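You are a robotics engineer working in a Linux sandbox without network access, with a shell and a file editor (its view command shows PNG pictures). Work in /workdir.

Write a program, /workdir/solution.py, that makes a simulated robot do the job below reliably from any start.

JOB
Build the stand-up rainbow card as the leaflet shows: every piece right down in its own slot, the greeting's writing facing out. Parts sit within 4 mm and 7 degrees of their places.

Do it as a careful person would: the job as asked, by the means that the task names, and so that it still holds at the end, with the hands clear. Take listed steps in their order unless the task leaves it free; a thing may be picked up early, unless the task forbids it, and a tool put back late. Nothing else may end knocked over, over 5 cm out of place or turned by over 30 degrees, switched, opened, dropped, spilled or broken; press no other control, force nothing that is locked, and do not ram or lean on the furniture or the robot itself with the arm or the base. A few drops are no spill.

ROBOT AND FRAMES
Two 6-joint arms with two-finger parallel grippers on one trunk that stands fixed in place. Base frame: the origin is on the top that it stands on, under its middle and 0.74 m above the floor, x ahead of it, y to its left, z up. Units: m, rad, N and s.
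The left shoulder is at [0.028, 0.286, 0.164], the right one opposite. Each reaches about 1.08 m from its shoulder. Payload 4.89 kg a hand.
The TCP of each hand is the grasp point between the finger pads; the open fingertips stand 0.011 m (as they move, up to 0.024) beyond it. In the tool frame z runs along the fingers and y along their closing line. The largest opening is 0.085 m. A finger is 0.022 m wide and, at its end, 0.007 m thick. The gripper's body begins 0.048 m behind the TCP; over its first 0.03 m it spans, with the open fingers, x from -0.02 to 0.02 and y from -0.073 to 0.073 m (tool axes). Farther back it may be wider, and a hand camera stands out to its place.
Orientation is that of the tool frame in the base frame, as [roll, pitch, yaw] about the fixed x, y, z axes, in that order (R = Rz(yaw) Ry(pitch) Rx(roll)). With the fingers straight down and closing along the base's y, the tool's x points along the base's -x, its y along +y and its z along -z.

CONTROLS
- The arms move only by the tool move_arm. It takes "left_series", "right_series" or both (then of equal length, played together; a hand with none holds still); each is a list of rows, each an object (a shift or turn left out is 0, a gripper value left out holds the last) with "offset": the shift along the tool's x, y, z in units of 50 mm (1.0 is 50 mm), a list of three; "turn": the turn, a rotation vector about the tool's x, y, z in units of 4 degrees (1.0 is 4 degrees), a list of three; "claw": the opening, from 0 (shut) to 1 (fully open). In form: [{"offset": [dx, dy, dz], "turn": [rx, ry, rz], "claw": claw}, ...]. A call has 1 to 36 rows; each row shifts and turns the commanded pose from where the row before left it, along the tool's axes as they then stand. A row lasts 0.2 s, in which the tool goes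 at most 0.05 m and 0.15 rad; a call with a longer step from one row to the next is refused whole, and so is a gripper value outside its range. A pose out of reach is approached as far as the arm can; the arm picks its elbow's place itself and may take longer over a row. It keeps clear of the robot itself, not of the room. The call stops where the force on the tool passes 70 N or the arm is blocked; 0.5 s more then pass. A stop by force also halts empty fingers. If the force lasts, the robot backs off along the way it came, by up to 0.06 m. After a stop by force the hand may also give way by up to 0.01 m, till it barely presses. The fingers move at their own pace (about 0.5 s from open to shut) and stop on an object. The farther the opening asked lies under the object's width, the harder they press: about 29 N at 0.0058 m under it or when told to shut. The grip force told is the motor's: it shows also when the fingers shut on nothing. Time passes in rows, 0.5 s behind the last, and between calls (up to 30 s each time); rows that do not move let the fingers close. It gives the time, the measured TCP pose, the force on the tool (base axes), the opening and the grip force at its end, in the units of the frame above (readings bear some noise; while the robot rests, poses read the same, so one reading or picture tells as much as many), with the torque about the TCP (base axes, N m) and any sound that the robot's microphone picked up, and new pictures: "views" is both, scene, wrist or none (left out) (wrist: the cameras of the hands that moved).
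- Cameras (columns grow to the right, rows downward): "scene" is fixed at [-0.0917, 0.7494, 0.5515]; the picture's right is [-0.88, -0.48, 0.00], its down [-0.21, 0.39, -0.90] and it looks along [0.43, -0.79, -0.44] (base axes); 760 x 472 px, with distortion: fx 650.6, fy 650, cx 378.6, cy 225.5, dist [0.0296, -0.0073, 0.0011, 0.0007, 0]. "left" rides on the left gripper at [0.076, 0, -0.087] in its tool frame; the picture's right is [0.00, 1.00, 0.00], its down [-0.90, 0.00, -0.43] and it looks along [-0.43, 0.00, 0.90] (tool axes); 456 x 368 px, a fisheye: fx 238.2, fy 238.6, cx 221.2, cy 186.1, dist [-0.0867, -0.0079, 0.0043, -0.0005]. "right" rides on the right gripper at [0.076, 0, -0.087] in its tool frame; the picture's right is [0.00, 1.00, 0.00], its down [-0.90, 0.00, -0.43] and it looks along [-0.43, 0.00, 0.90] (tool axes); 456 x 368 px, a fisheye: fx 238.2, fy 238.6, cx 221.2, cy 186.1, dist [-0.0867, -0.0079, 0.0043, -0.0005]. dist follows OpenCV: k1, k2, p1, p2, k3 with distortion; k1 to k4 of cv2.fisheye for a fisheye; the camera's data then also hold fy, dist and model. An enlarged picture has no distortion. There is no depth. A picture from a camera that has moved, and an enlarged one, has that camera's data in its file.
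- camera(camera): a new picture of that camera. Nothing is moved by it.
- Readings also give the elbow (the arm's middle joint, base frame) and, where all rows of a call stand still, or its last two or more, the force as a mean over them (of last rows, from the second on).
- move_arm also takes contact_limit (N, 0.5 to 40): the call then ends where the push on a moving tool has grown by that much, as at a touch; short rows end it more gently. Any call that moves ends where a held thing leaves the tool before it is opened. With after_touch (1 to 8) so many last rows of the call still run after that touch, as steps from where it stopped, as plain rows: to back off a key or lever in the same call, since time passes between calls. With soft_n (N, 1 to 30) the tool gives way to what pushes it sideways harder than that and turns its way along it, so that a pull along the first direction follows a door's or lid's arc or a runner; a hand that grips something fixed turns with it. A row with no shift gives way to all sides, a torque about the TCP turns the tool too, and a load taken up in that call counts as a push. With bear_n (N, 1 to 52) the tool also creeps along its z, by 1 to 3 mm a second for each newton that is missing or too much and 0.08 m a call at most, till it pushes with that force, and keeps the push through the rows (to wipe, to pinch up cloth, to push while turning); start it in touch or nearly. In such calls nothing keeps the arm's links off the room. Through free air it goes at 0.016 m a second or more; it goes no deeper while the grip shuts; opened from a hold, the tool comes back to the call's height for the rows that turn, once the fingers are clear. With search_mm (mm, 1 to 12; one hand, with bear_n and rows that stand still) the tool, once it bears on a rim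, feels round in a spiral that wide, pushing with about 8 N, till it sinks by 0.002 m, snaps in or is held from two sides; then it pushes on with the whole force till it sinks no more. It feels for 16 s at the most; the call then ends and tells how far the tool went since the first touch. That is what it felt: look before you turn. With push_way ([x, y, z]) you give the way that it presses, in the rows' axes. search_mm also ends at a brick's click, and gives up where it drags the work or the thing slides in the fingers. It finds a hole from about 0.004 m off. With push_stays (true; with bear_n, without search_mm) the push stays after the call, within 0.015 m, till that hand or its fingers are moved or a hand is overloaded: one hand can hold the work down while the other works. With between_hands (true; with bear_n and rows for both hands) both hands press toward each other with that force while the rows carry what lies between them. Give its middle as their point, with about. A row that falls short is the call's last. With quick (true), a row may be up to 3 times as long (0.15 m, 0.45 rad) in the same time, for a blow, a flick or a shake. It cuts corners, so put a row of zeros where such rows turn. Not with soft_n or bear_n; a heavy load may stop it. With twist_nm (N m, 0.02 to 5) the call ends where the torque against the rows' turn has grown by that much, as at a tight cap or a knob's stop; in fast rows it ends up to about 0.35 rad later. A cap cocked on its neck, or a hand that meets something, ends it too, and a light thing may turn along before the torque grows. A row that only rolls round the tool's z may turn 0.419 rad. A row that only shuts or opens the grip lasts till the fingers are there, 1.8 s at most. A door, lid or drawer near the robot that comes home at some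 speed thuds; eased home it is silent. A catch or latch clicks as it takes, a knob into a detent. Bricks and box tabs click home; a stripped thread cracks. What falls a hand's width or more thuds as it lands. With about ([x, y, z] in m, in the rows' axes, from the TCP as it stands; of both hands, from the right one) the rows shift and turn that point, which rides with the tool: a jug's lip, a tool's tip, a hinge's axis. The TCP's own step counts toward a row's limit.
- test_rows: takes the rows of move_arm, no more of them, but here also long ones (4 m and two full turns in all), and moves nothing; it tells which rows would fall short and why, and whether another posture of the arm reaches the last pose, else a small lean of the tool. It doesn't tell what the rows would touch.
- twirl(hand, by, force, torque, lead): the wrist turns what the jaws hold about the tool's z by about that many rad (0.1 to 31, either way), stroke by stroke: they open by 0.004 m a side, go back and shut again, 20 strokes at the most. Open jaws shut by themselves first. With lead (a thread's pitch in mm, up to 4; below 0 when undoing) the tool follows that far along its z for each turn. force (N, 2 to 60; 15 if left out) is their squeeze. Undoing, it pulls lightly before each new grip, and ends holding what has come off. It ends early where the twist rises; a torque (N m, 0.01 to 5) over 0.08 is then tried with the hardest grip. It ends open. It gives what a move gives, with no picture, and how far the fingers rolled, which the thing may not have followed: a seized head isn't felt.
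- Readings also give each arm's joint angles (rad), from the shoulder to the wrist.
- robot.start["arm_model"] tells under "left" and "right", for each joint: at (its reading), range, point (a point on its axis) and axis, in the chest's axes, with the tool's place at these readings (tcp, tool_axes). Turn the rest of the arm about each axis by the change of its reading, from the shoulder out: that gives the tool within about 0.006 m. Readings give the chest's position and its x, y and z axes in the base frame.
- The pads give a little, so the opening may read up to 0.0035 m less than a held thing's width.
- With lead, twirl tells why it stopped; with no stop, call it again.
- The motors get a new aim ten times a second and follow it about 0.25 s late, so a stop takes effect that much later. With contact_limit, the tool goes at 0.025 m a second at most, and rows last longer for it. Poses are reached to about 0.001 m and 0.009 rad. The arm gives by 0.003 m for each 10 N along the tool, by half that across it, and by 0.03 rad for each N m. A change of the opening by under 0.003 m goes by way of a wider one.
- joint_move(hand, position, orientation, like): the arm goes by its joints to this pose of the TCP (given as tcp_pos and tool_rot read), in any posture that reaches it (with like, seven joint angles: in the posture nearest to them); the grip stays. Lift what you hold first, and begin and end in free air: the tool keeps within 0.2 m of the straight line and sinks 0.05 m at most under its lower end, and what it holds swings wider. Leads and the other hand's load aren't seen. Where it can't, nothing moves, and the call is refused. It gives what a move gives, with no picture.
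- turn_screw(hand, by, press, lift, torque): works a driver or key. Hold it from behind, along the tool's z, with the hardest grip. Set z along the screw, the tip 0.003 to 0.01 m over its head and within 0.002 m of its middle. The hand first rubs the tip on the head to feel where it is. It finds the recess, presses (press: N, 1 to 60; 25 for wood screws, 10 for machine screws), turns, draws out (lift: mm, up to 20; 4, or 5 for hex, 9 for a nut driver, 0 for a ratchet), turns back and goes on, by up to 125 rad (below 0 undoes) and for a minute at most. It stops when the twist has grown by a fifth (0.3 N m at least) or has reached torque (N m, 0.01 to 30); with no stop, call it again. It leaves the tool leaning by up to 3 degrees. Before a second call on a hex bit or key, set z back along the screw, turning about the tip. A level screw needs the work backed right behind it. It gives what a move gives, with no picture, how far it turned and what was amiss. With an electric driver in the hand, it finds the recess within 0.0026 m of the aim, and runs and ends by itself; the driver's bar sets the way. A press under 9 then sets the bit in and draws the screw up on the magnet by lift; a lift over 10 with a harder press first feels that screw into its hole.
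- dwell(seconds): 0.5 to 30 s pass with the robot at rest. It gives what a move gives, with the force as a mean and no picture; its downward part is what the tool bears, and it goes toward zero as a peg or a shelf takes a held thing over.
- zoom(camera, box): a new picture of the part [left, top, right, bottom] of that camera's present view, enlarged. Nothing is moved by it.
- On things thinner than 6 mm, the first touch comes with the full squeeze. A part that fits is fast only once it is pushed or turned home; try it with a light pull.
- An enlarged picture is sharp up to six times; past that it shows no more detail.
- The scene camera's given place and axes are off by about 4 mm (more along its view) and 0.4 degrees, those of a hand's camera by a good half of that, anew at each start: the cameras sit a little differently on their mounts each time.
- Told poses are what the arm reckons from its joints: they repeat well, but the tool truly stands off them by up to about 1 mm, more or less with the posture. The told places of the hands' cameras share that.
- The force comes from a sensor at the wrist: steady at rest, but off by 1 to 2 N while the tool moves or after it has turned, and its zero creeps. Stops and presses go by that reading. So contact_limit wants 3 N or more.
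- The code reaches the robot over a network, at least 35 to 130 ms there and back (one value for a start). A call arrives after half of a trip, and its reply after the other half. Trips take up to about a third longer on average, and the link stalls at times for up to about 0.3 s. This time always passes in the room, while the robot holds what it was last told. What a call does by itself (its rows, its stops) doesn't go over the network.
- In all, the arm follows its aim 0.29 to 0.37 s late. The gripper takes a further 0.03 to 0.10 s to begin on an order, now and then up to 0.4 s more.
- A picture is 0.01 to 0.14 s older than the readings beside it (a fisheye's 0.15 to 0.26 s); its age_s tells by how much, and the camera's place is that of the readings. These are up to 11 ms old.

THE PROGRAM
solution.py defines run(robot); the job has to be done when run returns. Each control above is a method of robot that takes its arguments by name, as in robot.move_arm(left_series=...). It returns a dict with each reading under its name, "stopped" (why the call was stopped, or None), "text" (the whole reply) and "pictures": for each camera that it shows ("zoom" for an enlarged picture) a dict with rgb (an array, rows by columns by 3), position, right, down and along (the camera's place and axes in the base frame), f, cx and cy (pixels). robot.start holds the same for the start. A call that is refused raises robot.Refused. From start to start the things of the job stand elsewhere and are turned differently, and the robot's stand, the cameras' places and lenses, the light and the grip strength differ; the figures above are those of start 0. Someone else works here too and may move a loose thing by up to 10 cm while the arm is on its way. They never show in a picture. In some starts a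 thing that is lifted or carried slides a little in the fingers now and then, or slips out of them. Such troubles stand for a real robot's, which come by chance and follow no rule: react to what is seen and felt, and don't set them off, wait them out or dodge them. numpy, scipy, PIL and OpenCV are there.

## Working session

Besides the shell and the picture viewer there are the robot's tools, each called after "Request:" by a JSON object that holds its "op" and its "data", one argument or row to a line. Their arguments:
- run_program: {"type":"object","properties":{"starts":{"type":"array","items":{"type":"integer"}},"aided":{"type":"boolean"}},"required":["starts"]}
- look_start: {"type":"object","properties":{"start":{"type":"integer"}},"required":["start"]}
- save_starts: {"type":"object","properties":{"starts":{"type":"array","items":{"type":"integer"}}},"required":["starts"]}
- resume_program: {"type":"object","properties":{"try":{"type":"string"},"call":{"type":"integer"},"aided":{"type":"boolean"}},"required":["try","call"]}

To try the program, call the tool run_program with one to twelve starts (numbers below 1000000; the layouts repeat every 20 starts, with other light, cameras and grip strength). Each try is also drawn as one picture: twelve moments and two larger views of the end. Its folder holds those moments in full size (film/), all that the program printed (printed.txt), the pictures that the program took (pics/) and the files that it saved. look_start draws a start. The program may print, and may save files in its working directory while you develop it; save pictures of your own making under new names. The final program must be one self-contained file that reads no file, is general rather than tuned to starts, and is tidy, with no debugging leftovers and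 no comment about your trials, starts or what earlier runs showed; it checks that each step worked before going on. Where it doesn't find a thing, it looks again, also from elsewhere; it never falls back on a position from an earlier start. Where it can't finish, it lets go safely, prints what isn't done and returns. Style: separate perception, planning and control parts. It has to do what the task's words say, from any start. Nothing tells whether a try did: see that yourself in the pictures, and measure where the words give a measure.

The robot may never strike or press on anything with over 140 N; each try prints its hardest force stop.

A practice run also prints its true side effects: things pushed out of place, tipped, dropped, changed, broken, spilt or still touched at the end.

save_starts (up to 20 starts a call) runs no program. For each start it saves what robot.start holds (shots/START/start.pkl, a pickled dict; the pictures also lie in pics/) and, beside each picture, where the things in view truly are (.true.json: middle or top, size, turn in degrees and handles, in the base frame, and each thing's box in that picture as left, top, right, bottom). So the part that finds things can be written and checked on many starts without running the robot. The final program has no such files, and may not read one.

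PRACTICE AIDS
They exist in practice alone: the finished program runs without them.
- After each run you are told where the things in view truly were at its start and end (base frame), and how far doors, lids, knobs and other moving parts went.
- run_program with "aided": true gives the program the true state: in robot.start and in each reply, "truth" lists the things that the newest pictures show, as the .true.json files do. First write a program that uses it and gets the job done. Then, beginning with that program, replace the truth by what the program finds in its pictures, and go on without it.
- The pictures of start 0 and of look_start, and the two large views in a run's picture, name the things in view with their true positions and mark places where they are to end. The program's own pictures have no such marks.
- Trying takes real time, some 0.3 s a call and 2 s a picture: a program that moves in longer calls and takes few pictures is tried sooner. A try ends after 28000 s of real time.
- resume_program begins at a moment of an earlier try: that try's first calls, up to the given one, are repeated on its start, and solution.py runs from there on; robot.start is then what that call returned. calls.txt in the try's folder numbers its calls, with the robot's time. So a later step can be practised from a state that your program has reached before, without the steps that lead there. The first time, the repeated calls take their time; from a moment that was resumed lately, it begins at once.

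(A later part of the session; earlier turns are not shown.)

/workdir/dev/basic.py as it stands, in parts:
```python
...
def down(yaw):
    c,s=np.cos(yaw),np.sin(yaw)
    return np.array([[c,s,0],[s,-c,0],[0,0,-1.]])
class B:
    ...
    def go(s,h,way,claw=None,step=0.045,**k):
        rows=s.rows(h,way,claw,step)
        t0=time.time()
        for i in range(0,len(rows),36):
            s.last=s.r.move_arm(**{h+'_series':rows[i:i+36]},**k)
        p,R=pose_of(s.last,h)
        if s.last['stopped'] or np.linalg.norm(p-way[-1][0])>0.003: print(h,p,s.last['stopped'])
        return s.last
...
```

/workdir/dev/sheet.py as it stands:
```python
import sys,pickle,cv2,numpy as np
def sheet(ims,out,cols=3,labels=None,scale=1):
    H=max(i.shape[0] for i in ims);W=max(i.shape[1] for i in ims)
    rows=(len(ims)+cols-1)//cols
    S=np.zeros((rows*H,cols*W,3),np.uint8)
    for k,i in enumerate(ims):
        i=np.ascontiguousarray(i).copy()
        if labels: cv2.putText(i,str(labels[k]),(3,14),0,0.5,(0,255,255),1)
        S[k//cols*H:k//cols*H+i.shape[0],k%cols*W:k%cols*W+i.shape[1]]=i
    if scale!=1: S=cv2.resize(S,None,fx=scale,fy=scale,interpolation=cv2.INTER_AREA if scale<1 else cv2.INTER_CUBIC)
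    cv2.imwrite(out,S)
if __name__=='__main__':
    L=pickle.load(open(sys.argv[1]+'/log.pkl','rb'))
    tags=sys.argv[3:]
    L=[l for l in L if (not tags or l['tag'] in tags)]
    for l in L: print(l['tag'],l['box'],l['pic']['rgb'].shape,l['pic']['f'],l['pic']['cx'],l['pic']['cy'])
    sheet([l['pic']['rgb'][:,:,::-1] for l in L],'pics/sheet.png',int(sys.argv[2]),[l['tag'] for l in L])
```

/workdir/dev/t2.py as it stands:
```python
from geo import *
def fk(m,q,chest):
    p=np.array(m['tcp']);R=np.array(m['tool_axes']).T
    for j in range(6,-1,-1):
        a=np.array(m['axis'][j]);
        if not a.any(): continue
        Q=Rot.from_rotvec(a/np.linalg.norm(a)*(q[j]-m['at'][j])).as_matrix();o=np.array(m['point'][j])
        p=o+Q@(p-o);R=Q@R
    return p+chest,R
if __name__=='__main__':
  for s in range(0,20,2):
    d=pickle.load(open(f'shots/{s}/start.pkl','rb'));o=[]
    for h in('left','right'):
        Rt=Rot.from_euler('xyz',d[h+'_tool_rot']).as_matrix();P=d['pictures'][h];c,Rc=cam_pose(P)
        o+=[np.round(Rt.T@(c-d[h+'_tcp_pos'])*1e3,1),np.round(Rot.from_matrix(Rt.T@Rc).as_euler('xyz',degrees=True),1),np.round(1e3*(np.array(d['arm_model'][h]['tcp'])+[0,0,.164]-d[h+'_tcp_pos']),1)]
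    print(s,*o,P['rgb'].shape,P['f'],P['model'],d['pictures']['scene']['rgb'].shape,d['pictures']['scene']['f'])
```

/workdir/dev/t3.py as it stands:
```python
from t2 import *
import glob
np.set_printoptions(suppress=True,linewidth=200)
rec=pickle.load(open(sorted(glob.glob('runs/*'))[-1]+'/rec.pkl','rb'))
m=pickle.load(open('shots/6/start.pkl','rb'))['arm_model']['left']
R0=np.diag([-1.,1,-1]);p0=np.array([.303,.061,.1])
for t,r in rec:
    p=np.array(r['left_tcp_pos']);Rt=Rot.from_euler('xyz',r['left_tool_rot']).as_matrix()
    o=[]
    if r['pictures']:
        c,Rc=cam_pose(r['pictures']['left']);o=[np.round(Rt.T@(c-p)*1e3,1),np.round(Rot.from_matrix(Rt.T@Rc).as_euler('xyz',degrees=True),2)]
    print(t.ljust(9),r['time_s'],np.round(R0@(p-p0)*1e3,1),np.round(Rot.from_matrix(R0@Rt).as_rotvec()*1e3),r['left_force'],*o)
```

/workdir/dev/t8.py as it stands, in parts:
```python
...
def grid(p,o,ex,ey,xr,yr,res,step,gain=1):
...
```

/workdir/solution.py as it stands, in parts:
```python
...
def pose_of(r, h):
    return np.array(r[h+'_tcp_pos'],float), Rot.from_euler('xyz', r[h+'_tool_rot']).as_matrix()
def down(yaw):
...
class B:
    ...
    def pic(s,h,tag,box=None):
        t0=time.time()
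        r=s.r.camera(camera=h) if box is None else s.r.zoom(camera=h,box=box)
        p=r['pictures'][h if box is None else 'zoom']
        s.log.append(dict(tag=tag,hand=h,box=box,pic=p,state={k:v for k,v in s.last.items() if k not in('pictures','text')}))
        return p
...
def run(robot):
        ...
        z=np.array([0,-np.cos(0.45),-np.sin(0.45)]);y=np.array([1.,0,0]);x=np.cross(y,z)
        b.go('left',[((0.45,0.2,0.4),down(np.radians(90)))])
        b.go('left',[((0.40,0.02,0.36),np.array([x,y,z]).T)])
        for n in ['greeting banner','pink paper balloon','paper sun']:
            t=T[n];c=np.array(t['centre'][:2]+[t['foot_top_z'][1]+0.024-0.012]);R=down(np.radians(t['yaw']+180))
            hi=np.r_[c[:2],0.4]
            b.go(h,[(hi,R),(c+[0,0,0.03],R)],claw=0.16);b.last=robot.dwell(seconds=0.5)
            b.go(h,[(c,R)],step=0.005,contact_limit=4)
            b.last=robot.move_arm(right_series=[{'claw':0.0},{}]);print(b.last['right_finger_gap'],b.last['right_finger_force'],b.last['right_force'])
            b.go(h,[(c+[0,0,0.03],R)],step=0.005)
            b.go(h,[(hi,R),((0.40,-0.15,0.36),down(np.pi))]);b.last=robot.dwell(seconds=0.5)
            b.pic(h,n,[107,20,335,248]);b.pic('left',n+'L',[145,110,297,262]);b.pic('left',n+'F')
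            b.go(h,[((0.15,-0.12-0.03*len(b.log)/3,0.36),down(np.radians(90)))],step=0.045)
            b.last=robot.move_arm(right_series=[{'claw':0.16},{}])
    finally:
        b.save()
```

View /workdir/pics/sheet.png

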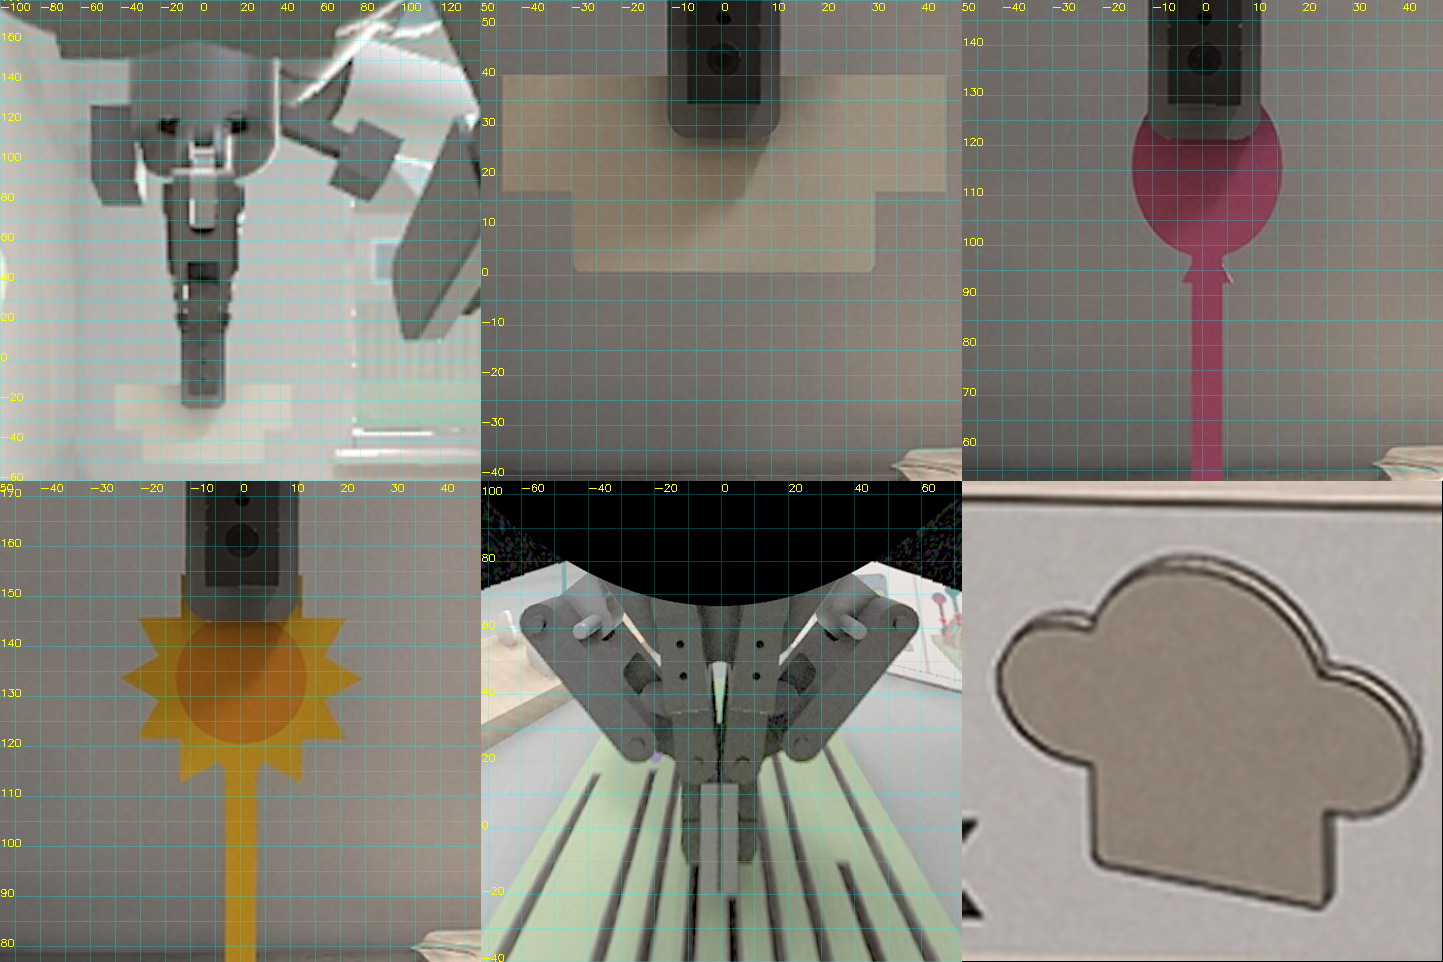

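```bash
cd /workdir; cat dev/basic.py > solution.py; cat >> solution.py <<'E'
def run(robot):
    b=B(robot); rec=[]
    def R_(tag,r):
        b.last=r; rec.append((tag,{k:v for k,v in r.items() if k not in('truth','text')}))
    def row(o=(0,0,0),t=(0,0,0)): return {'offset':[v/50 for v in o],'turn':[np.degrees(v/1e3)/4 for v in t]}
    try:
        c=np.array([0.303,0.061,0.]);h='left';R=down(np.pi)
        b.go(h,[((0.36,0.2,0.36),R),(c+[0,0,0.1],R)]);R_('go',b.last)
        R_('dwell',robot.dwell(seconds=0.5))
        y=0
        for i in range(8):
            y+=0.3;R_(f'ud y{y:.1f}',robot.move_arm(left_series=[row((0,0.3,-5)),row(),row((0,0,2.5)),row((0,0,2.5)),row()]))
        for i in range(8):
            y-=0.3;R_(f'sd y{y:.1f}',robot.move_arm(left_series=[row((-3,-4.3,-4)),row(),row((1.5,2,2)),row((1.5,2,2)),row()]))
        a=0
        for i in range(6):
            a+=2;R_(f'ud rz{a}',robot.move_arm(left_series=[row((0,0,-5),(0,0,2)),row(),row((0,0,2.5)),row((0,0,2.5)),row()]))
        for i in range(6):
            a-=2;R_(f'sd rz{a}',robot.move_arm(left_series=[row((0,0,-5),(0,0,-32)),row(),row((0,0,2.5),(0,0,15)),row((0,0,2.5),(0,0,15)),row()]))
        for i in range(6):
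            a+=2;R_(f'ud rx{a}',robot.move_arm(left_series=[row((0,0,-5),(2,0,0)),row(),row((0,0,2.5)),row((0,0,2.5)),row()]))
        for i in range(5):
            y+=0.3;R_(f'soft y{y:.1f}',robot.move_arm(left_series=[row((0,0.3,0)),row()],contact_limit=4))
    finally:
        pickle.dump(rec,open('rec.pkl','wb'))
E
sed -i "s/r\['left_force'\],\*o/r['left_joint angles']/" dev/t3.py
```

```text
(no output)
```

Request:
{"op": "run_program", "data": {
  "starts": [6],
  "aided": true
}}

```text
start 6: the program ran to its end; ended at 67 s after 41 calls; force stops 0; side effects: none; picture: runs/008_start6/film.png
truly, at the start (base frame, m): slotted card base middle [0.303, 0.061, 0.01], turned -34.0 degrees; greeting banner middle [0.256, -0.185, 0.024], turned -93.0 degrees; paper cloud middle [0.31, -0.141, 0.03], turned -93.0 degrees; paper cloud middle [0.305, -0.235, 0.03], turned -93.0 degrees; purple rainbow arch middle [0.245, 0.367, 0.034], turned -96.0 degrees; blue rainbow arch middle [0.279, 0.364, 0.04], turned -96.0 degrees; green rainbow arch middle [0.313, 0.36, 0.046], turned -96.0 degrees; yellow rainbow arch middle [0.347, 0.357, 0.052], turned -96.0 degrees; orange rainbow arch middle [0.38, 0.353, 0.058], turned -96.0 degrees; red rainbow arch middle [0.414, 0.35, 0.064], turned -96.0 degrees; pink paper balloon middle [0.366, -0.148, 0.071], turned -93.0 degrees; teal paper balloon middle [0.361, -0.232, 0.083], turned -93.0 degrees; purple paper balloon middle [0.421, -0.232, 0.086], turned -93.0 degrees; paper sun middle [0.425, -0.153, 0.083], turned -93.0 degrees; sky panel middle [0.447, 0.347, 0.09], turned -96.0 degrees; rainbow card leaflet middle [0.601, 0.049, 0.133], turned -93.0 degrees
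truly, at the end (base frame, m): slotted card base middle [0.303, 0.061, 0.01], turned -34.0 degrees; greeting banner middle [0.256, -0.185, 0.024], turned -93.0 degrees; paper cloud middle [0.31, -0.141, 0.03], turned -93.0 degrees; paper cloud middle [0.305, -0.235, 0.03], turned -93.0 degrees; purple rainbow arch middle [0.245, 0.367, 0.034], turned -96.0 degrees; blue rainbow arch middle [0.279, 0.364, 0.04], turned -96.0 degrees; green rainbow arch middle [0.313, 0.36, 0.046], turned -96.0 degrees; yellow rainbow arch middle [0.347, 0.357, 0.052], turned -96.0 degrees; orange rainbow arch middle [0.38, 0.353, 0.058], turned -96.0 degrees; red rainbow arch middle [0.414, 0.35, 0.064], turned -96.0 degrees; pink paper balloon middle [0.366, -0.148, 0.071], turned -93.0 degrees; teal paper balloon middle [0.361, -0.232, 0.083], turned -93.0 degrees; purple paper balloon middle [0.421, -0.232, 0.086], turned -93.0 degrees; paper sun middle [0.425, -0.153, 0.083], turned -93.0 degrees; sky panel middle [0.447, 0.347, 0.09], turned -96.0 degrees; narrow drying rack middle [0.34, -0.189, 0.01], turned -93.0 degrees
```

```bash
cd /workdir; python3 dev/t3.py
```

```text
go        3.1 [ 0.3  0.1 -0.4] [-6. -2.  1.] [0.665, 0.019, 0.0, 2.231, 2.248, 1.576, 0.665]
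dwell     4.2 [-0.2  0.5 -0.2] [-2. -2.  1.] [0.661, 0.017, 0.0, 2.234, 2.251, 1.573, 0.661]
ud y0.3   5.9 [-0.1  0.6  0. ] [-2. -2.  1.] [0.661, 0.017, 0.0, 2.234, 2.253, 1.573, 0.661]
ud y0.6   7.5 [-0.5  0.6  0. ] [-2. -2.  1.] [0.661, 0.017, 0.0, 2.234, 2.253, 1.573, 0.661]
ud y0.9   9.2 [-0.3  0.7  0. ] [-2. -2.  1.] [0.661, 0.017, 0.0, 2.234, 2.253, 1.573, 0.661]
ud y1.2   10.9 [-0.2  0.7  0.1] [-2. -2.  1.] [0.661, 0.017, 0.0, 2.234, 2.253, 1.573, 0.661]
ud y1.5   12.6 [-0.4  1.3 -0.1] [-2. -2.  1.] [0.66, 0.016, 0.0, 2.236, 2.253, 1.573, 0.66]
ud y1.8   14.3 [-0.5  1.4 -0.1] [-2. -2.  1.] [0.66, 0.016, 0.0, 2.236, 2.253, 1.573, 0.66]
ud y2.1   16.0 [-0.4  1.5 -0.4] [-2. -2.  1.] [0.66, 0.016, 0.0, 2.236, 2.251, 1.573, 0.66]
ud y2.4   17.7 [-0.4  2.5  0. ] [-2. -2.  1.] [0.658, 0.014, 0.0, 2.239, 2.253, 1.573, 0.658]
sd y2.1   19.4 [-0.5  1.8 -0.5] [-2. -2.  1.] [0.658, 0.014, 0.0, 2.236, 2.251, 1.573, 0.658]
sd y1.8   21.0 [-0.4  1.9 -0.1] [-2. -2.  1.] [0.658, 0.014, 0.0, 2.238, 2.251, 1.573, 0.658]
sd y1.5   22.7 [-0.3  1.1  0. ] [-2. -2.  1.] [0.661, 0.017, 0.0, 2.236, 2.253, 1.573, 0.661]
sd y1.2   24.4 [-1.1  0.6 -0.6] [-2. -2.  1.] [0.66, 0.017, 0.0, 2.232, 2.251, 1.573, 0.66]
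sd y0.9   26.1 [-0.8  0.5 -0.3] [-2. -2.  1.] [0.66, 0.017, 0.0, 2.234, 2.251, 1.573, 0.66]
sd y0.6   27.8 [-0.6  0.4 -0.1] [-2. -2.  1.] [0.661, 0.017, 0.0, 2.234, 2.253, 1.573, 0.661]
sd y0.3   29.5 [-0.6  0.1 -0.1] [-2. -2.  1.] [0.661, 0.017, 0.0, 2.234, 2.253, 1.573, 0.661]
sd y-0.0  31.2 [-0.5  0.   0.1] [-2. -2.  1.] [0.661, 0.019, 0.0, 2.232, 2.253, 1.573, 0.661]
ud rz2    32.9 [-0.3  0.  -0.7] [-2. -2.  1.] [0.661, 0.017, 0.0, 2.232, 2.251, 1.573, 0.661]
ud rz4    34.5 [-0.3  0.  -0.3] [-2. -2.  1.] [0.661, 0.019, 0.0, 2.232, 2.251, 1.573, 0.663]
ud rz6    36.2 [-0.6 -0.1 -0.2] [-2. -2.  1.] [0.661, 0.019, 0.0, 2.232, 2.253, 1.573, 0.661]
ud rz8    37.9 [-0.6 -0.1  0.1] [-2. -2.  9.] [0.661, 0.019, 0.0, 2.232, 2.253, 1.573, 0.653]
ud rz10   39.6 [-0.5 -0.1  0.2] [-2. -2.  9.] [0.661, 0.019, 0.0, 2.234, 2.253, 1.573, 0.653]
ud rz12   41.3 [-0.4  0.   0.2] [-2. -2.  9.] [0.661, 0.019, 0.0, 2.234, 2.253, 1.573, 0.653]
sd rz10   43.0 [-0.7  0.   0.3] [-2. -2.  9.] [0.661, 0.019, 0.0, 2.234, 2.253, 1.573, 0.653]
sd rz8    44.7 [-0.5  0.1  0.2] [-2. -2.  7.] [0.661, 0.019, 0.0, 2.234, 2.253, 1.573, 0.654]
sd rz6    46.4 [-0.3 -0.4  0.4] [-2. -1.  4.] [0.663, 0.019, 0.0, 2.232, 2.253, 1.573, 0.658]
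sd rz4    48.0 [-0.7 -0.4  0.5] [-2. -2.  1.] [0.661, 0.021, 0.0, 2.232, 2.253, 1.573, 0.661]
sd rz2    49.7 [-0.5 -0.3 -0.4] [-2. -2.  4.] [0.661, 0.019, 0.0, 2.232, 2.25, 1.573, 0.66]
sd rz0    51.5 [-0.3 -0.2 -0.3] [-3.  0. -1.] [0.661, 0.019, 0.0, 2.232, 2.25, 1.573, 0.661]
ud rx2    53.2 [-0.6 -0.2  0. ] [-3.  0. -1.] [0.661, 0.019, 0.0, 2.232, 2.251, 1.573, 0.661]
ud rx4    54.9 [-0.4 -0.2  0. ] [-3.  0. -1.] [0.661, 0.019, 0.0, 2.232, 2.251, 1.573, 0.661]
ud rx6    56.6 [-0.5  0.   0.2] [7. 0. 1.] [0.658, 0.016, 0.0, 2.238, 2.258, 1.566, 0.658]
ud rx8    58.3 [-0.5  0.   0.2] [7. 0. 1.] [0.658, 0.016, 0.0, 2.238, 2.258, 1.566, 0.658]
ud rx10   60.0 [-0.3  0.1 -0.4] [7. 0. 1.] [0.658, 0.014, 0.0, 2.238, 2.257, 1.566, 0.658]
ud rx12   61.7 [-0.3  0.1 -0.1] [7. 0. 1.] [0.658, 0.016, 0.0, 2.238, 2.257, 1.566, 0.658]
soft y0.3 62.8 [-0.3  0.1 -0.1] [7. 0. 1.] [0.658, 0.016, 0.0, 2.238, 2.257, 1.566, 0.658]
soft y0.6 63.9 [-0.3  0.1 -0.1] [7. 0. 1.] [0.658, 0.016, 0.0, 2.238, 2.257, 1.566, 0.658]
soft y0.9 65.0 [-0.3  0.1 -0.1] [7. 0. 1.] [0.658, 0.016, 0.0, 2.238, 2.257, 1.566, 0.658]
soft y1.2 66.0 [-0.5  1.2 -0.3] [7. 0. 1.] [0.656, 0.014, 0.0, 2.239, 2.257, 1.566, 0.654]
soft y1.5 67.1 [-0.5  1.2 -0.3] [7. 0. 1.] [0.656, 0.014, 0.0, 2.239, 2.257, 1.566, 0.654]
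```

```bash
cd /workdir; cat > dev/t9.py <<'E'
from t8 import *
import json
L={l['tag']:l for l in pickle.load(open('runs/006_start6/log.pkl','rb'))}
ims=[]
R=Rz(np.radians(-95.7));ims.append(grid(L['wide0']['pic'],[0.347,0.357,0.017],R[:,0],R[:,1],(-.13,.13),(-.13,.13),0.0004,10))
R=Rz(np.radians(-93));ims.append(grid(L['narrow0']['pic'],[0.34,-0.189,0.019],R[:,0],R[:,1],(-.13,.13),(-.13,.13),0.0004,10))
for s in (0,8):
    p=json.load(open(f'shots/{s}/pics/000_scene.json'));p['rgb']=cv2.imread(f'shots/{s}/pics/000_scene.png')[:,:,::-1]
    ims.append(grid(p,[0,0,0],[1,0,0],[0,0,1],(-.2,.15),(-.02,.36),0.0012,20,1.6))
sheet([ims[0],ims[1],np.vstack(ims[2:])],'pics/sheet.png',3)
im=cv2.imread('pics/sheet.png');cv2.imwrite('pics/sheet.png',im[:,:1600])
E
python3 dev/t9.py
```

```text
(no output)
```

View /workdir/pics/sheet.png

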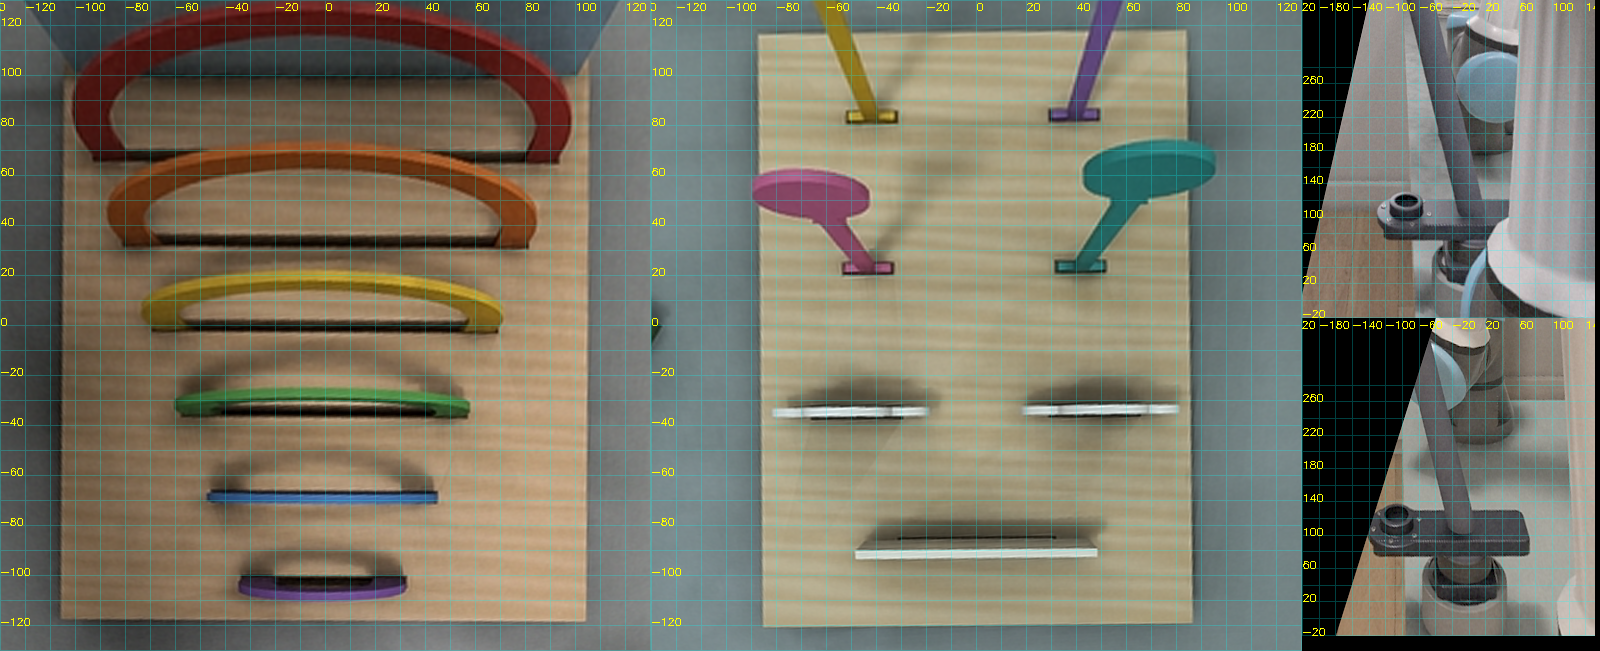

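```bash
cd /workdir; mkdir -p src; cat > src/a_kit.py <<'E'
"""Builds the stand-up rainbow card: fourteen flat pieces go from two racks into a slotted base.

The file has five parts: the kit's shapes, perception, planning, control and the job itself.
Poses are 4x4 matrices; lengths are metres, or millimetres where they are multiplied by MM.
"""
import itertools
from dataclasses import dataclass

import cv2
import numpy as np
from scipy import ndimage
from scipy.optimize import least_squares
from scipy.spatial import cKDTree
from scipy.spatial.distance import cdist
from scipy.spatial.transform import Rotation

MM = 0.001
DEG = np.pi / 180
HANDS = ("left", "right")
OTHER = {"left": "right", "right": "left"}


class Trouble(Exception):
    """A step did not work."""


def pose(shift=(0, 0, 0), turn=(0, 0, 0)):
    result = np.eye(4)
    result[:3, :3] = cv2.Rodrigues(np.array(turn, float))[0]
    result[:3, 3] = shift
    return result


def twist(frame):
    """The shift and the rotation vector of a pose, as six numbers."""
    return np.r_[frame[:3, 3], Rotation.from_matrix(frame[:3, :3]).as_rotvec()]


def inv(frame):
    return np.linalg.inv(frame)


def apply(frame, points):
    return np.asarray(points) @ frame[:3, :3].T + frame[:3, 3]


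def raised(frame, height):
    return pose((0, 0, height)) @ frame


def turned_about(point, turn):
    return pose(point, turn) @ pose(-np.asarray(point))


def wrapped(angle):
    return (angle + np.pi) % (2 * np.pi) - np.pi


def unit(vectors):
    return vectors / (np.linalg.norm(vectors, axis=-1, keepdims=True) + 1e-12)


# ======================================================================================
# The kit
#
# A board's frame lies in the middle of its top face, x along the slots and y to the back.
# A piece's frame lies in the middle of its lower edge and has the axes of its board.
# ======================================================================================

BOARD_HEIGHT = 19 * MM
SLOT_DEPTH = 15 * MM
SLOT_WIDTH = 5.2 * MM
SLOT_EXCESS = 2.8 * MM
THICKNESS = 3 * MM


@dataclass(eq=False)
class Board:
    name: str
    size: np.ndarray
    colour: np.ndarray
    tint: np.ndarray
    slots: list
    pose: np.ndarray = None


@dataclass(eq=False)
class Slot:
    board: Board
    x: float
    y: float
    length: float

    def seat(self):
        """The pose of a piece that is right down in this slot."""
        return self.board.pose @ pose((self.x, self.y, -SLOT_DEPTH))


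class Piece:
    """A flat piece. It is pinched `reach` away from one of its `hubs`, toward the wrist."""

    def __init__(self, name, colour, half_outline, hubs, reach, home, goal):
        half = np.array(half_outline, float) * MM
        self.name = name
        self.colour = np.array(colour, float)
        self.outline = np.vstack([half, half[::-1] * (-1, 1)])
        self.half_width, self.height = half.max(axis=0)
        self.half_foot = half[half[:, 1] == 0, 0].max()
        self.hubs = np.array(hubs, float) * MM
        self.reach = reach * MM
        self.home, self.goal = self._cut_slot(*home), self._cut_slot(*goal)
        self.slot = self.home
        self.points = self._cover(4 * MM)

    def _cut_slot(self, board, x, y):
        board.slots.append(Slot(board, x * MM, y * MM, 2 * self.half_foot + SLOT_EXCESS))
        return board.slots[-1]

    def _cover(self, spacing):
        contour = self.outline.astype(np.float32)
        grid = itertools.product(np.arange(-self.half_width, self.half_width, 2 * spacing),
                                 np.arange(0, self.height, 2 * spacing))
        inner = [(x, 0, z) for x, z in grid if cv2.pointPolygonTest(contour, (x, z), False) > 0]
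        return np.vstack([self.rim(spacing)[0]] + inner)

    def rim(self, spacing):
        """Points along the outline in the piece's frame, and their outward normals."""
        ring = np.vstack([self.outline, self.outline[:1]])
        way = np.r_[0, np.cumsum(np.linalg.norm(np.diff(ring, axis=0), axis=1))]

        def at(stations):
            x, z = (np.interp(stations, way, column) for column in ring.T)
            return np.c_[x, np.zeros_like(x), z]

        stations = np.arange(spacing / 2, way[-1] - spacing / 4, spacing)
        along = unit(at(stations + 1e-5) - at(stations))
        return at(stations), np.cross((0, 1, 0), along)

    def faces(self, frame):
        """The outlines of the front and the back when the piece has this pose."""
        return [apply(frame, np.insert(self.outline, 1, y, axis=1))
                for y in (-THICKNESS / 2, THICKNESS / 2)]


def arc(x, z, across, up, first, last):
    angles = np.linspace(first, last, int(abs(last - first) / 5) + 2) * DEG
    return list(zip(x + across * np.cos(angles), z + up * np.sin(angles)))


class Kit:
    """The three boards, and the pieces in the order of the leaflet's steps."""

    def __init__(self):
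        def board(name, size, colour, tint):
            return Board(name, np.array(size) * MM, np.array(colour, float), np.float32(tint), [])

        wood = (200, 165, 120), (1, 0, -1)
        base = board("card base", (210, 145), (130, 160, 95), (-0.5, 1, -0.5))
        wide = board("wide rack", (210, 235), *wood)
        narrow = board("narrow rack", (170, 235), *wood)
        foot = [(0, 0), (9, 0), (9, 15), (3, 15)]

        def cloud(name, side):
            shape = ([(0, 0), (17, 0)] + arc(18, 28, 12, 12, -95, 92)
                     + arc(0, 33, 18, 18, 23, 90))
            return Piece(f"{name} cloud", (225, 220, 215), shape, [(0, 33)], 1,
                         (narrow, 47 * side, -32), (base, 69 * side, -49))

        def arch(rank, name, colour):
            outer, inner = 32 + 12 * rank, 21 + 12 * rank
            shape = (arc(0, 27, inner, inner, 90, 0) + [(inner, 0), (outer, 0)]
                     + arc(0, 27, outer, outer, 0, 90))
            return Piece(f"{name} arch", colour, shape, [(0, 27)], outer - 11,
                         (wide, 0, -102 + 34 * rank), (base, 0, -35 + 13 * rank))

        def balloon(name, colour, height, home, x):
            shape = foot + arc(0, height - 17.5, 15, 17.5, -78.5, 90)
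            return Piece(f"{name} balloon", colour, shape, [(0, height - 17.5)], -4,
                         (narrow, *home), (base, x, 45))

        rays = [(r * np.cos(a * DEG), 133 + r * np.sin(a * DEG))
                for a, r in zip(range(-75, 91, 15), itertools.cycle((17, 24)))]
        banner = [(0, 0), (30, 0), (30, 16), (44, 16), (44, 39), (0, 39)]
        sky = [(0, 0), (85, 0), (85, 16), (100, 16)] + arc(84, 156, 16, 16, 0, 90) + [(0, 172)]
        self.base = base
        self.boards = [base, wide, narrow]
        self.pieces = [
            Piece("greeting banner", (225, 212, 190), banner, [(0, 24)], 0,
                  (narrow, 0, -84), (base, 0, -63)),
            cloud("left", -1),
            cloud("right", 1),
            arch(0, "purple", (115, 65, 145)),
            arch(1, "blue", (55, 100, 170)),
            arch(2, "green", (75, 140, 65)),
            arch(3, "yellow", (220, 175, 45)),
            arch(4, "orange", (215, 110, 40)),
            arch(5, "red", (185, 45, 45)),
            Piece("sun", (225, 170, 35), foot + [(3, 113)] + rays, [(0, 133)], 2,
                  (narrow, -40, 85), (base, -68, 45)),
            balloon("purple", (145, 90, 175), 163, (40, 85), -8),
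            balloon("teal", (45, 145, 135), 157, (42, 25), 50),
            balloon("pink", (215, 90, 140), 133, (-42, 25), 83),
            Piece("sky panel", (150, 180, 205), sky, [(21, 156), (-34, 156)], 0,
                  (wide, 0, 102), (base, 0, 60)),
        ]

    def standing(self):
        return [piece for piece in self.pieces if piece.slot and piece.slot.board.pose is not None]


E
cat > src/b_see.py <<'E'
# ======================================================================================
# Perception
# ======================================================================================

NOMINAL_MOUNT = pose((0.076, 0, -0.0875), (0, -25.5 * DEG, 0)) @ pose(turn=(0, 0, 90 * DEG))
FINGERTIP = 24 * MM


def gripper_prisms(gap):
    """The hand in its tool frame, as rows of (x from, x to, z from, z to, half y at each z)."""
    g = gap / 2 / MM
    return MM * np.array([(-11, 11, 12, 24, g + 7, g + 7),
                          (-11, 11, -19, 12, g + 12.5, g + 12.5),
                          (-11, 11, -59, -19, 62 + g / 2, g + 28),
                          (-11, 11, -92, -59, 48, 64 + g / 2),
                          (-20, 20, -78, -19, 24, g + 15),
                          (-58, 38, -150, -78, 40, 40),
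                          (38, 98, -128, -78, 22, 22)])


class View:
    """A picture with its camera's pose; `white` is the colour that this camera gives to grey."""

    def __init__(self, picture, frame=None, white=(1, 1, 1), tool=None, gap=0.0):
        if frame is None:
            frame = np.eye(4)
            frame[:3] = np.c_[tuple(picture[key] for key in ("right", "down", "along", "position"))]
        self.pose, self.tool, self.gap = frame, tool, gap
        self.rgb = picture["rgb"].astype(np.float32) / np.float32(white)
        self.focal = np.array([picture["f"], picture.get("fy", picture["f"])])
        self.centre = np.array([picture["cx"], picture["cy"]]) - 0.5
        self.fisheye = picture["dist"] if picture.get("model") == "fisheye" else None

    @property
    def eye(self):
        return self.pose[:3, 3]

    def project(self, points):
        local = (points - self.eye) @ self.pose[:3, :3]
        if self.fisheye is None:
            scale = 1 / np.maximum(local[..., 2], 1e-3)
        else:
            radius = np.hypot(local[..., 0], local[..., 1]) + 1e-9
            angle = np.arctan2(radius, local[..., 2])
            scale = angle * np.polyval([*self.fisheye[::-1], 1], angle ** 2) / radius
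        return self.centre + self.focal * local[..., :2] * scale[..., None]

    def without(self, solids):
        """The picture with NaN on the hand and on these solids, each given by two end faces."""
        solids = list(solids)
        if self.tool is not None:
            for x0, x1, z0, z1, y0, y1 in gripper_prisms(self.gap)[:3]:
                solids.append([apply(self.tool, [(x0, -y, z), (x1, -y, z), (x1, y, z), (x0, y, z)])
                               for y, z in ((y0, z0), (y1, z1))])
        hidden = np.zeros(self.rgb.shape[:2], np.uint8)
        for faces in solids:
            first, second = (np.clip(self.project(face), -2e4, 2e4).astype(np.int32) for face in faces)
            sides = np.stack([first, np.roll(first, 1, 0), np.roll(second, 1, 0), second], axis=1)
            for polygon in (first, second, *sides):
                cv2.fillPoly(hidden, [polygon], 1)
        hidden = cv2.dilate(hidden, np.ones((3, 3), np.uint8))
        return np.where(hidden[..., None] > 0, np.float32("nan"), self.rgb)


def sample(image, pixels):
    """The image at a 2D array of pixel positions; NaN outside it."""
    return cv2.remap(image, pixels.astype(np.float32), None, cv2.INTER_LINEAR,
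                     borderMode=cv2.BORDER_CONSTANT, borderValue=(np.nan,) * 3)


def hue(rgb):
    """Colour without its brightness."""
    return rgb / (np.sum(rgb, axis=-1, keepdims=True) + 1e-6)


def likeness(rgb, colour):
    """About 1 where the hue is that of this colour, 0 where it is grey or another."""
    wanted, seen = hue(colour) - 1 / 3, hue(rgb + 5) - 1 / 3
    share = seen @ wanted / (wanted @ wanted)
    return np.clip(2 * share - 0.4, 0, 1) * np.clip(5 * (unit(seen) @ unit(wanted)) - 3.3, 0, 1)


def ground_grid(centre, reach, spacing, height):
    steps = np.arange(-reach, reach + spacing / 2, spacing)
    x, y = np.meshgrid(centre[0] + steps, centre[1] + steps)
    return np.dstack([x, y, np.full_like(x, height)])


def table_white(view):
    """The camera's colour cast, from the commonest hue on the table top under it."""
    hues = hue(sample(cv2.blur(view.rgb, (5, 5)), view.project(ground_grid((0.25, 0), 0.25, 0.01, 0))))
    hues = hues[np.isfinite(hues).all(axis=-1)]
    near = cdist(hues, hues) < 0.015
    return 3 * hues[near[np.argmax(near.sum(axis=1))]].mean(axis=0)


def search_board(view, board, centre, reach):
    """Rough poses for a board: the best matches of its shape in a top view, both ways round."""
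    spacing, border = 2.5 * MM, 15 * MM
    radius = np.linalg.norm(board.size / 2 + border)
    grid = ground_grid(centre, reach + radius, spacing, BOARD_HEIGHT)
    seen = sample(view.without([]), view.project(grid))
    top_view = np.nan_to_num(likeness(seen, board.colour), nan=0.4).astype(np.float32)
    patch = ground_grid((0, 0), round(radius / spacing) * spacing, spacing, 0)
    yaws = np.arange(0, 180, 2) * DEG
    scores = []
    for yaw in yaws:
        beyond = (np.abs(apply(pose(turn=(0, 0, -yaw)), patch)[..., :2]) - board.size / 2).max(axis=-1)
        inside = (beyond < 0) * (0.3 + (beyond > -border))
        outside = (beyond > 0) & (beyond < border)
        template = inside / inside.sum() - outside / outside.sum()
        scores.append(cv2.matchTemplate(top_view, template.astype(np.float32), cv2.TM_CCORR))
    scores = np.array(scores)
    for _ in range(2):
        k, row, column = np.unravel_index(scores.argmax(), scores.shape)
        if scores[k, row, column] < 0.2:
            return
        middle = grid[row + len(patch) // 2, column + len(patch) // 2]
        yield pose(middle, (0, 0, yaws[k]))
        yield pose(middle, (0, 0, yaws[k] - np.pi))
        scores[:, max(row - 25, 0):row + 25, max(column - 25, 0):column + 25] = 0


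def board_edges(board, view, frame):
    """Points on the board's edges that this view can show, with normals that leave its colour."""
    def rectangle(middle, size):
        for axis, sign in itertools.product((0, 1), (1, -1)):
            normal, along = sign * np.eye(3)[axis], np.eye(3)[1 - axis]
            half = size[1 - axis] / 2 - 1.5 * MM
            stations = np.linspace(-half, half, max(3, int(half / (2 * MM))))
            yield middle + normal * size[axis] / 2 + np.outer(stations, along), normal

    edges = [(points, -normal) for slot in board.slots
             for points, normal in rectangle((slot.x, slot.y, 0), (slot.length, SLOT_WIDTH))]
    eye = apply(inv(frame), view.eye)
    for points, normal in rectangle((0, 0, 0), board.size):
        if (eye - points[0]) @ normal > 0:
            points = points - (0, 0, BOARD_HEIGHT)
        edges.append((points, normal))
    return (np.vstack([points for points, _ in edges]),
            np.vstack([np.tile(normal, (len(points), 1)) for points, normal in edges]))


def across_edges(view, points, tangents, normals):
    """The pixels of edge points, and there the unit directions across the edges."""
    pixels = view.project(points)
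    across = unit(view.project(points + 1e-4 * tangents) - pixels)[:, ::-1] * (1, -1)
    outward = np.sum((view.project(points + 1e-4 * normals) - pixels) * across, axis=1)
    return pixels, across * np.sign(outward)[:, None]


def peaks(strength, steps):
    """For each row, where its greatest value lies and how great it is; 0 if it lies at an end."""
    best = np.nan_to_num(strength[:, 1:-1]).argmax(axis=1) + 1
    before, peak, after = (strength[np.arange(len(best)), best + k] for k in (-1, 0, 1))
    found = (peak >= before) & (peak >= after)
    shift = (before - after) / (2 * np.minimum(before - 2 * peak + after, -1e-9))
    return steps[best] + np.where(found, shift, 0) * (steps[1] - steps[0]), np.where(found, peak, 0)


def fit_board(view, board, guess, pieces, slack=1.0):
    """Refines a board's pose on its edges. Returns it with the share of the edges that agree."""
    image = view.without(piece.faces(guess @ pose((piece.slot.x, piece.slot.y, -SLOT_DEPTH))
                                     if piece.slot.board is board else piece.slot.seat())
                         for piece in pieces
                         if piece.slot and (piece.slot.board is board or piece.slot.board.pose is not None))
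    tint = view.rgb @ board.tint
    masked_tint = image @ board.tint
    points, normals = board_edges(board, view, guess)
    frame = guess
    pixel = np.linalg.norm(view.eye - guess[:3, 3]) / view.focal[0]
    for span in (max(4.0, 5 * MM / pixel), max(3.0, 2.5 * MM / pixel), 2.0, 1.5):
        outward = normals @ frame[:3, :3].T
        pixels, across = across_edges(view, apply(frame, points), np.cross(outward, frame[:3, 2]), outward)
        steps = np.arange(-span - 1.5, span + 1.6, 0.5)
        lines = pixels[:, None] + steps[:, None] * across[:, None]
        fall = -ndimage.gaussian_filter1d(sample(tint, lines), 2.0, order=1, mode="nearest")
        offset, strength = peaks(fall[:, 2:-2], steps[2:-2])
        visible = np.isfinite(sample(masked_tint, lines)[:, np.abs(steps) < 2.1]).all(axis=1)
        used = visible & (strength > 0.7)
        if used.sum() < 30:
            return guess, 0.0
        found = (pixels + offset[:, None] * across)[used]

        def errors(change):
            moved = frame @ pose(change[:3], change[3:])
            return np.sum((view.project(apply(moved, points[used])) - found) * across[used], axis=1)

        def residuals(change):
            moved = frame @ pose(change[:3], change[3:])
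            error = errors(change) / (span / 4)
            level = np.r_[(moved[2, 3] - BOARD_HEIGHT) / (0.4 * MM), moved[:2, 2] / 0.0006] / slack
            return np.r_[np.sign(error) * np.sqrt(np.log1p(error ** 2)), level]

        change = least_squares(residuals, np.zeros(6), x_scale=1e-3, max_nfev=20).x
        agree = np.zeros(len(points), bool)
        agree[used] = np.abs(errors(change)) < 0.9
        frame = frame @ pose(change[:3], change[3:])
    ends = normals[:, 0] != 0
    return frame, min(agree[kind].sum() / max(visible[kind].sum(), 20) for kind in (ends, ~ends))


def piece_support(view, piece, frame):
    """The share of a piece's upper rim that shows its colour, if the piece has this pose."""
    points, normals = piece.rim(2 * MM)
    eye = apply(inv(frame), view.eye)
    shown = (np.sum(unit(eye - points) * normals, axis=1) > 0.3) & (points[:, 2] > piece.height * 0.6)
    if not shown.any():
        return 0.0
    colours = sample(view.without([]), view.project(apply(frame, points[shown]))[None])[0]
    colours = colours[np.isfinite(colours).all(axis=1)]
    wanted = hue(piece.colour)
    tolerance = 0.04 + 0.45 * np.linalg.norm(wanted - 1 / 3)
    return np.sum(np.linalg.norm(hue(colours) - wanted, axis=1) < tolerance) / max(len(colours), 4)


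def locate_board(view, board, pieces, slack=1.0):
    """The board's pose, near where it was or anywhere in the view; None if it isn't seen."""
    if board.pose is not None:
        frame, support = fit_board(view, board, board.pose, pieces, slack)
        if support > 0.7:
            return frame
    area = ((0.3, view.eye[1] / 2), 0.45) if board.pose is None else (board.pose[:2, 3], 0.15)
    best, best_score = None, 0.0
    for guess in search_board(view, board, *area):
        if board.pose is not None and guess[:3, 0] @ board.pose[:3, 0] < 0:
            continue
        frame, _ = fit_board(view, board, guess, pieces, slack)
        frame, support = fit_board(view, board, frame, pieces, slack)
        shown = [piece_support(view, piece, frame @ pose((piece.slot.x, piece.slot.y, -SLOT_DEPTH)))
                 for piece in pieces if piece.slot and piece.slot.board is board]
        score = support + sum(shown) / max(len(shown), 1)
        if support > 0.5 and score > best_score:
            best, best_score = frame, score
    return best


def solve_mount(tools, sightings):
    """The camera's pose on the tool, from tool poses and one board's poses in the camera's frame."""
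    first = tools[0] @ NOMINAL_MOUNT @ sightings[0]
    noise = MM * np.array([0.15, 0.15, 0.2, 1.5, 1.5, 0.7])
    tolerance = MM * np.array([3, 3, 3, 4, 4, 4])

    def unpack(x):
        return NOMINAL_MOUNT @ pose(x[:3], x[3:6]), first @ pose(x[6:9], x[9:])

    def residuals(x):
        mount, board = unpack(x)
        errors = [twist(inv(board) @ tool @ mount @ seen) / noise for tool, seen in zip(tools, sightings)]
        level = np.r_[(board[2, 3] - BOARD_HEIGHT) / (0.6 * MM), board[:2, 2] / 0.002]
        return np.r_[np.ravel(errors), level, x[:6] / tolerance]

    result = least_squares(residuals, np.zeros(12), x_scale=1e-3)
    return unpack(result.x)[0], np.abs(result.fun).max()


E
cat > src/c_plan.py <<'E'
# ======================================================================================
# Planning
# ======================================================================================

FINGERS_DOWN = pose(turn=(np.pi, 0, 0))
PICK_GAP = 12 * MM
RELEASE_GAP = 7 * MM
LIFT_OUT = SLOT_DEPTH + 10 * MM


def looking_down(position, yaw=np.pi):
    return pose(position, (0, 0, yaw)) @ FINGERS_DOWN


def line(start, end, step=45 * MM):
    """Poses from just after the start to the end, each within one row of the one before."""
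    change = twist(inv(start) @ end)
    count = int(max(np.linalg.norm(change[:3]) / step, np.linalg.norm(change[3:]) / (3 * step))) + 1
    return [start @ pose(change[:3] * k / count, change[3:] * k / count) for k in range(1, count + 1)]


def chain(start, end, radius, count):
    """A row of spheres (x, y, z, radius)."""
    return np.c_[np.linspace(start, end, count), np.full(count, radius)]


def prism_clearance(prisms, spheres):
    """The least distance between any of the prisms and any of the spheres, in the prisms' frame."""
    if not len(spheres):
        return np.inf
    x, y, z, radius = spheres.T[:, :, None]
    x0, x1, z0, z1, y0, y1 = prisms.T
    slope = (y1 - y0) / (z1 - z0)
    side = (np.abs(y) - y0 - slope * (np.clip(z, z0, z1) - z0)) / np.hypot(1, slope)
    beyond = np.array([np.maximum(x0 - x, x - x1), side, np.maximum(z0 - z, z - z1)])
    distance = np.linalg.norm(np.maximum(beyond, 0), axis=0) + np.minimum(beyond.max(axis=0), 0)
    return (distance - radius).min()


def sphere_clearance(first, second):
    return (cdist(first[:, :3], second[:, :3]) - first[:, 3:] - second[:, 3]).min()


def seen_from(frame, spheres):
    return np.c_[apply(inv(frame), spheres[:, :3]), spheres[:, 3]]


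@dataclass
class Posture:
    """An arm at one tool pose: its last joint's angle, and its links as spheres."""
    roll: float
    upper: np.ndarray
    lower: np.ndarray
    hand: np.ndarray

    def spheres(self):
        return np.vstack([self.upper, self.lower, self.hand])


class Kinematics:
    """One arm in its usual posture: elbow up, shoulder toward the robot's middle."""

    def __init__(self, model, chest):
        points, axes = np.array(model["point"]) + chest, np.array(model["axis"])

        def length(first, second):
            return np.linalg.norm(np.cross(points[second] - points[first], axes[1]))

        self.origin = points[0]
        self.side = np.sign(self.origin[1])
        self.offset = abs((points[5] - points[0]) @ axes[1])
        self.upper_arm, self.forearm, self.wrist = length(1, 3), length(3, 4), length(5, 6)
        self.tool_length = np.linalg.norm(model["tcp"] + chest - points[6])
        self.bend_range = model["range"][3]
        self.roll_limit = model["range"][6][1] - 0.08
        self.column = chain(self.origin - (0, 0, 0.13), self.origin, 0.066, 4)

    def posture(self, tool):
        """None if the pose is out of reach."""
        up, along, tcp = np.array([0, 0, 1.0]), tool[:3, 2], tool[:3, 3]
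        centre = tcp - self.tool_length * along
        x, y, _ = centre - self.origin
        if np.hypot(x, y) < self.offset + 0.03:
            return None
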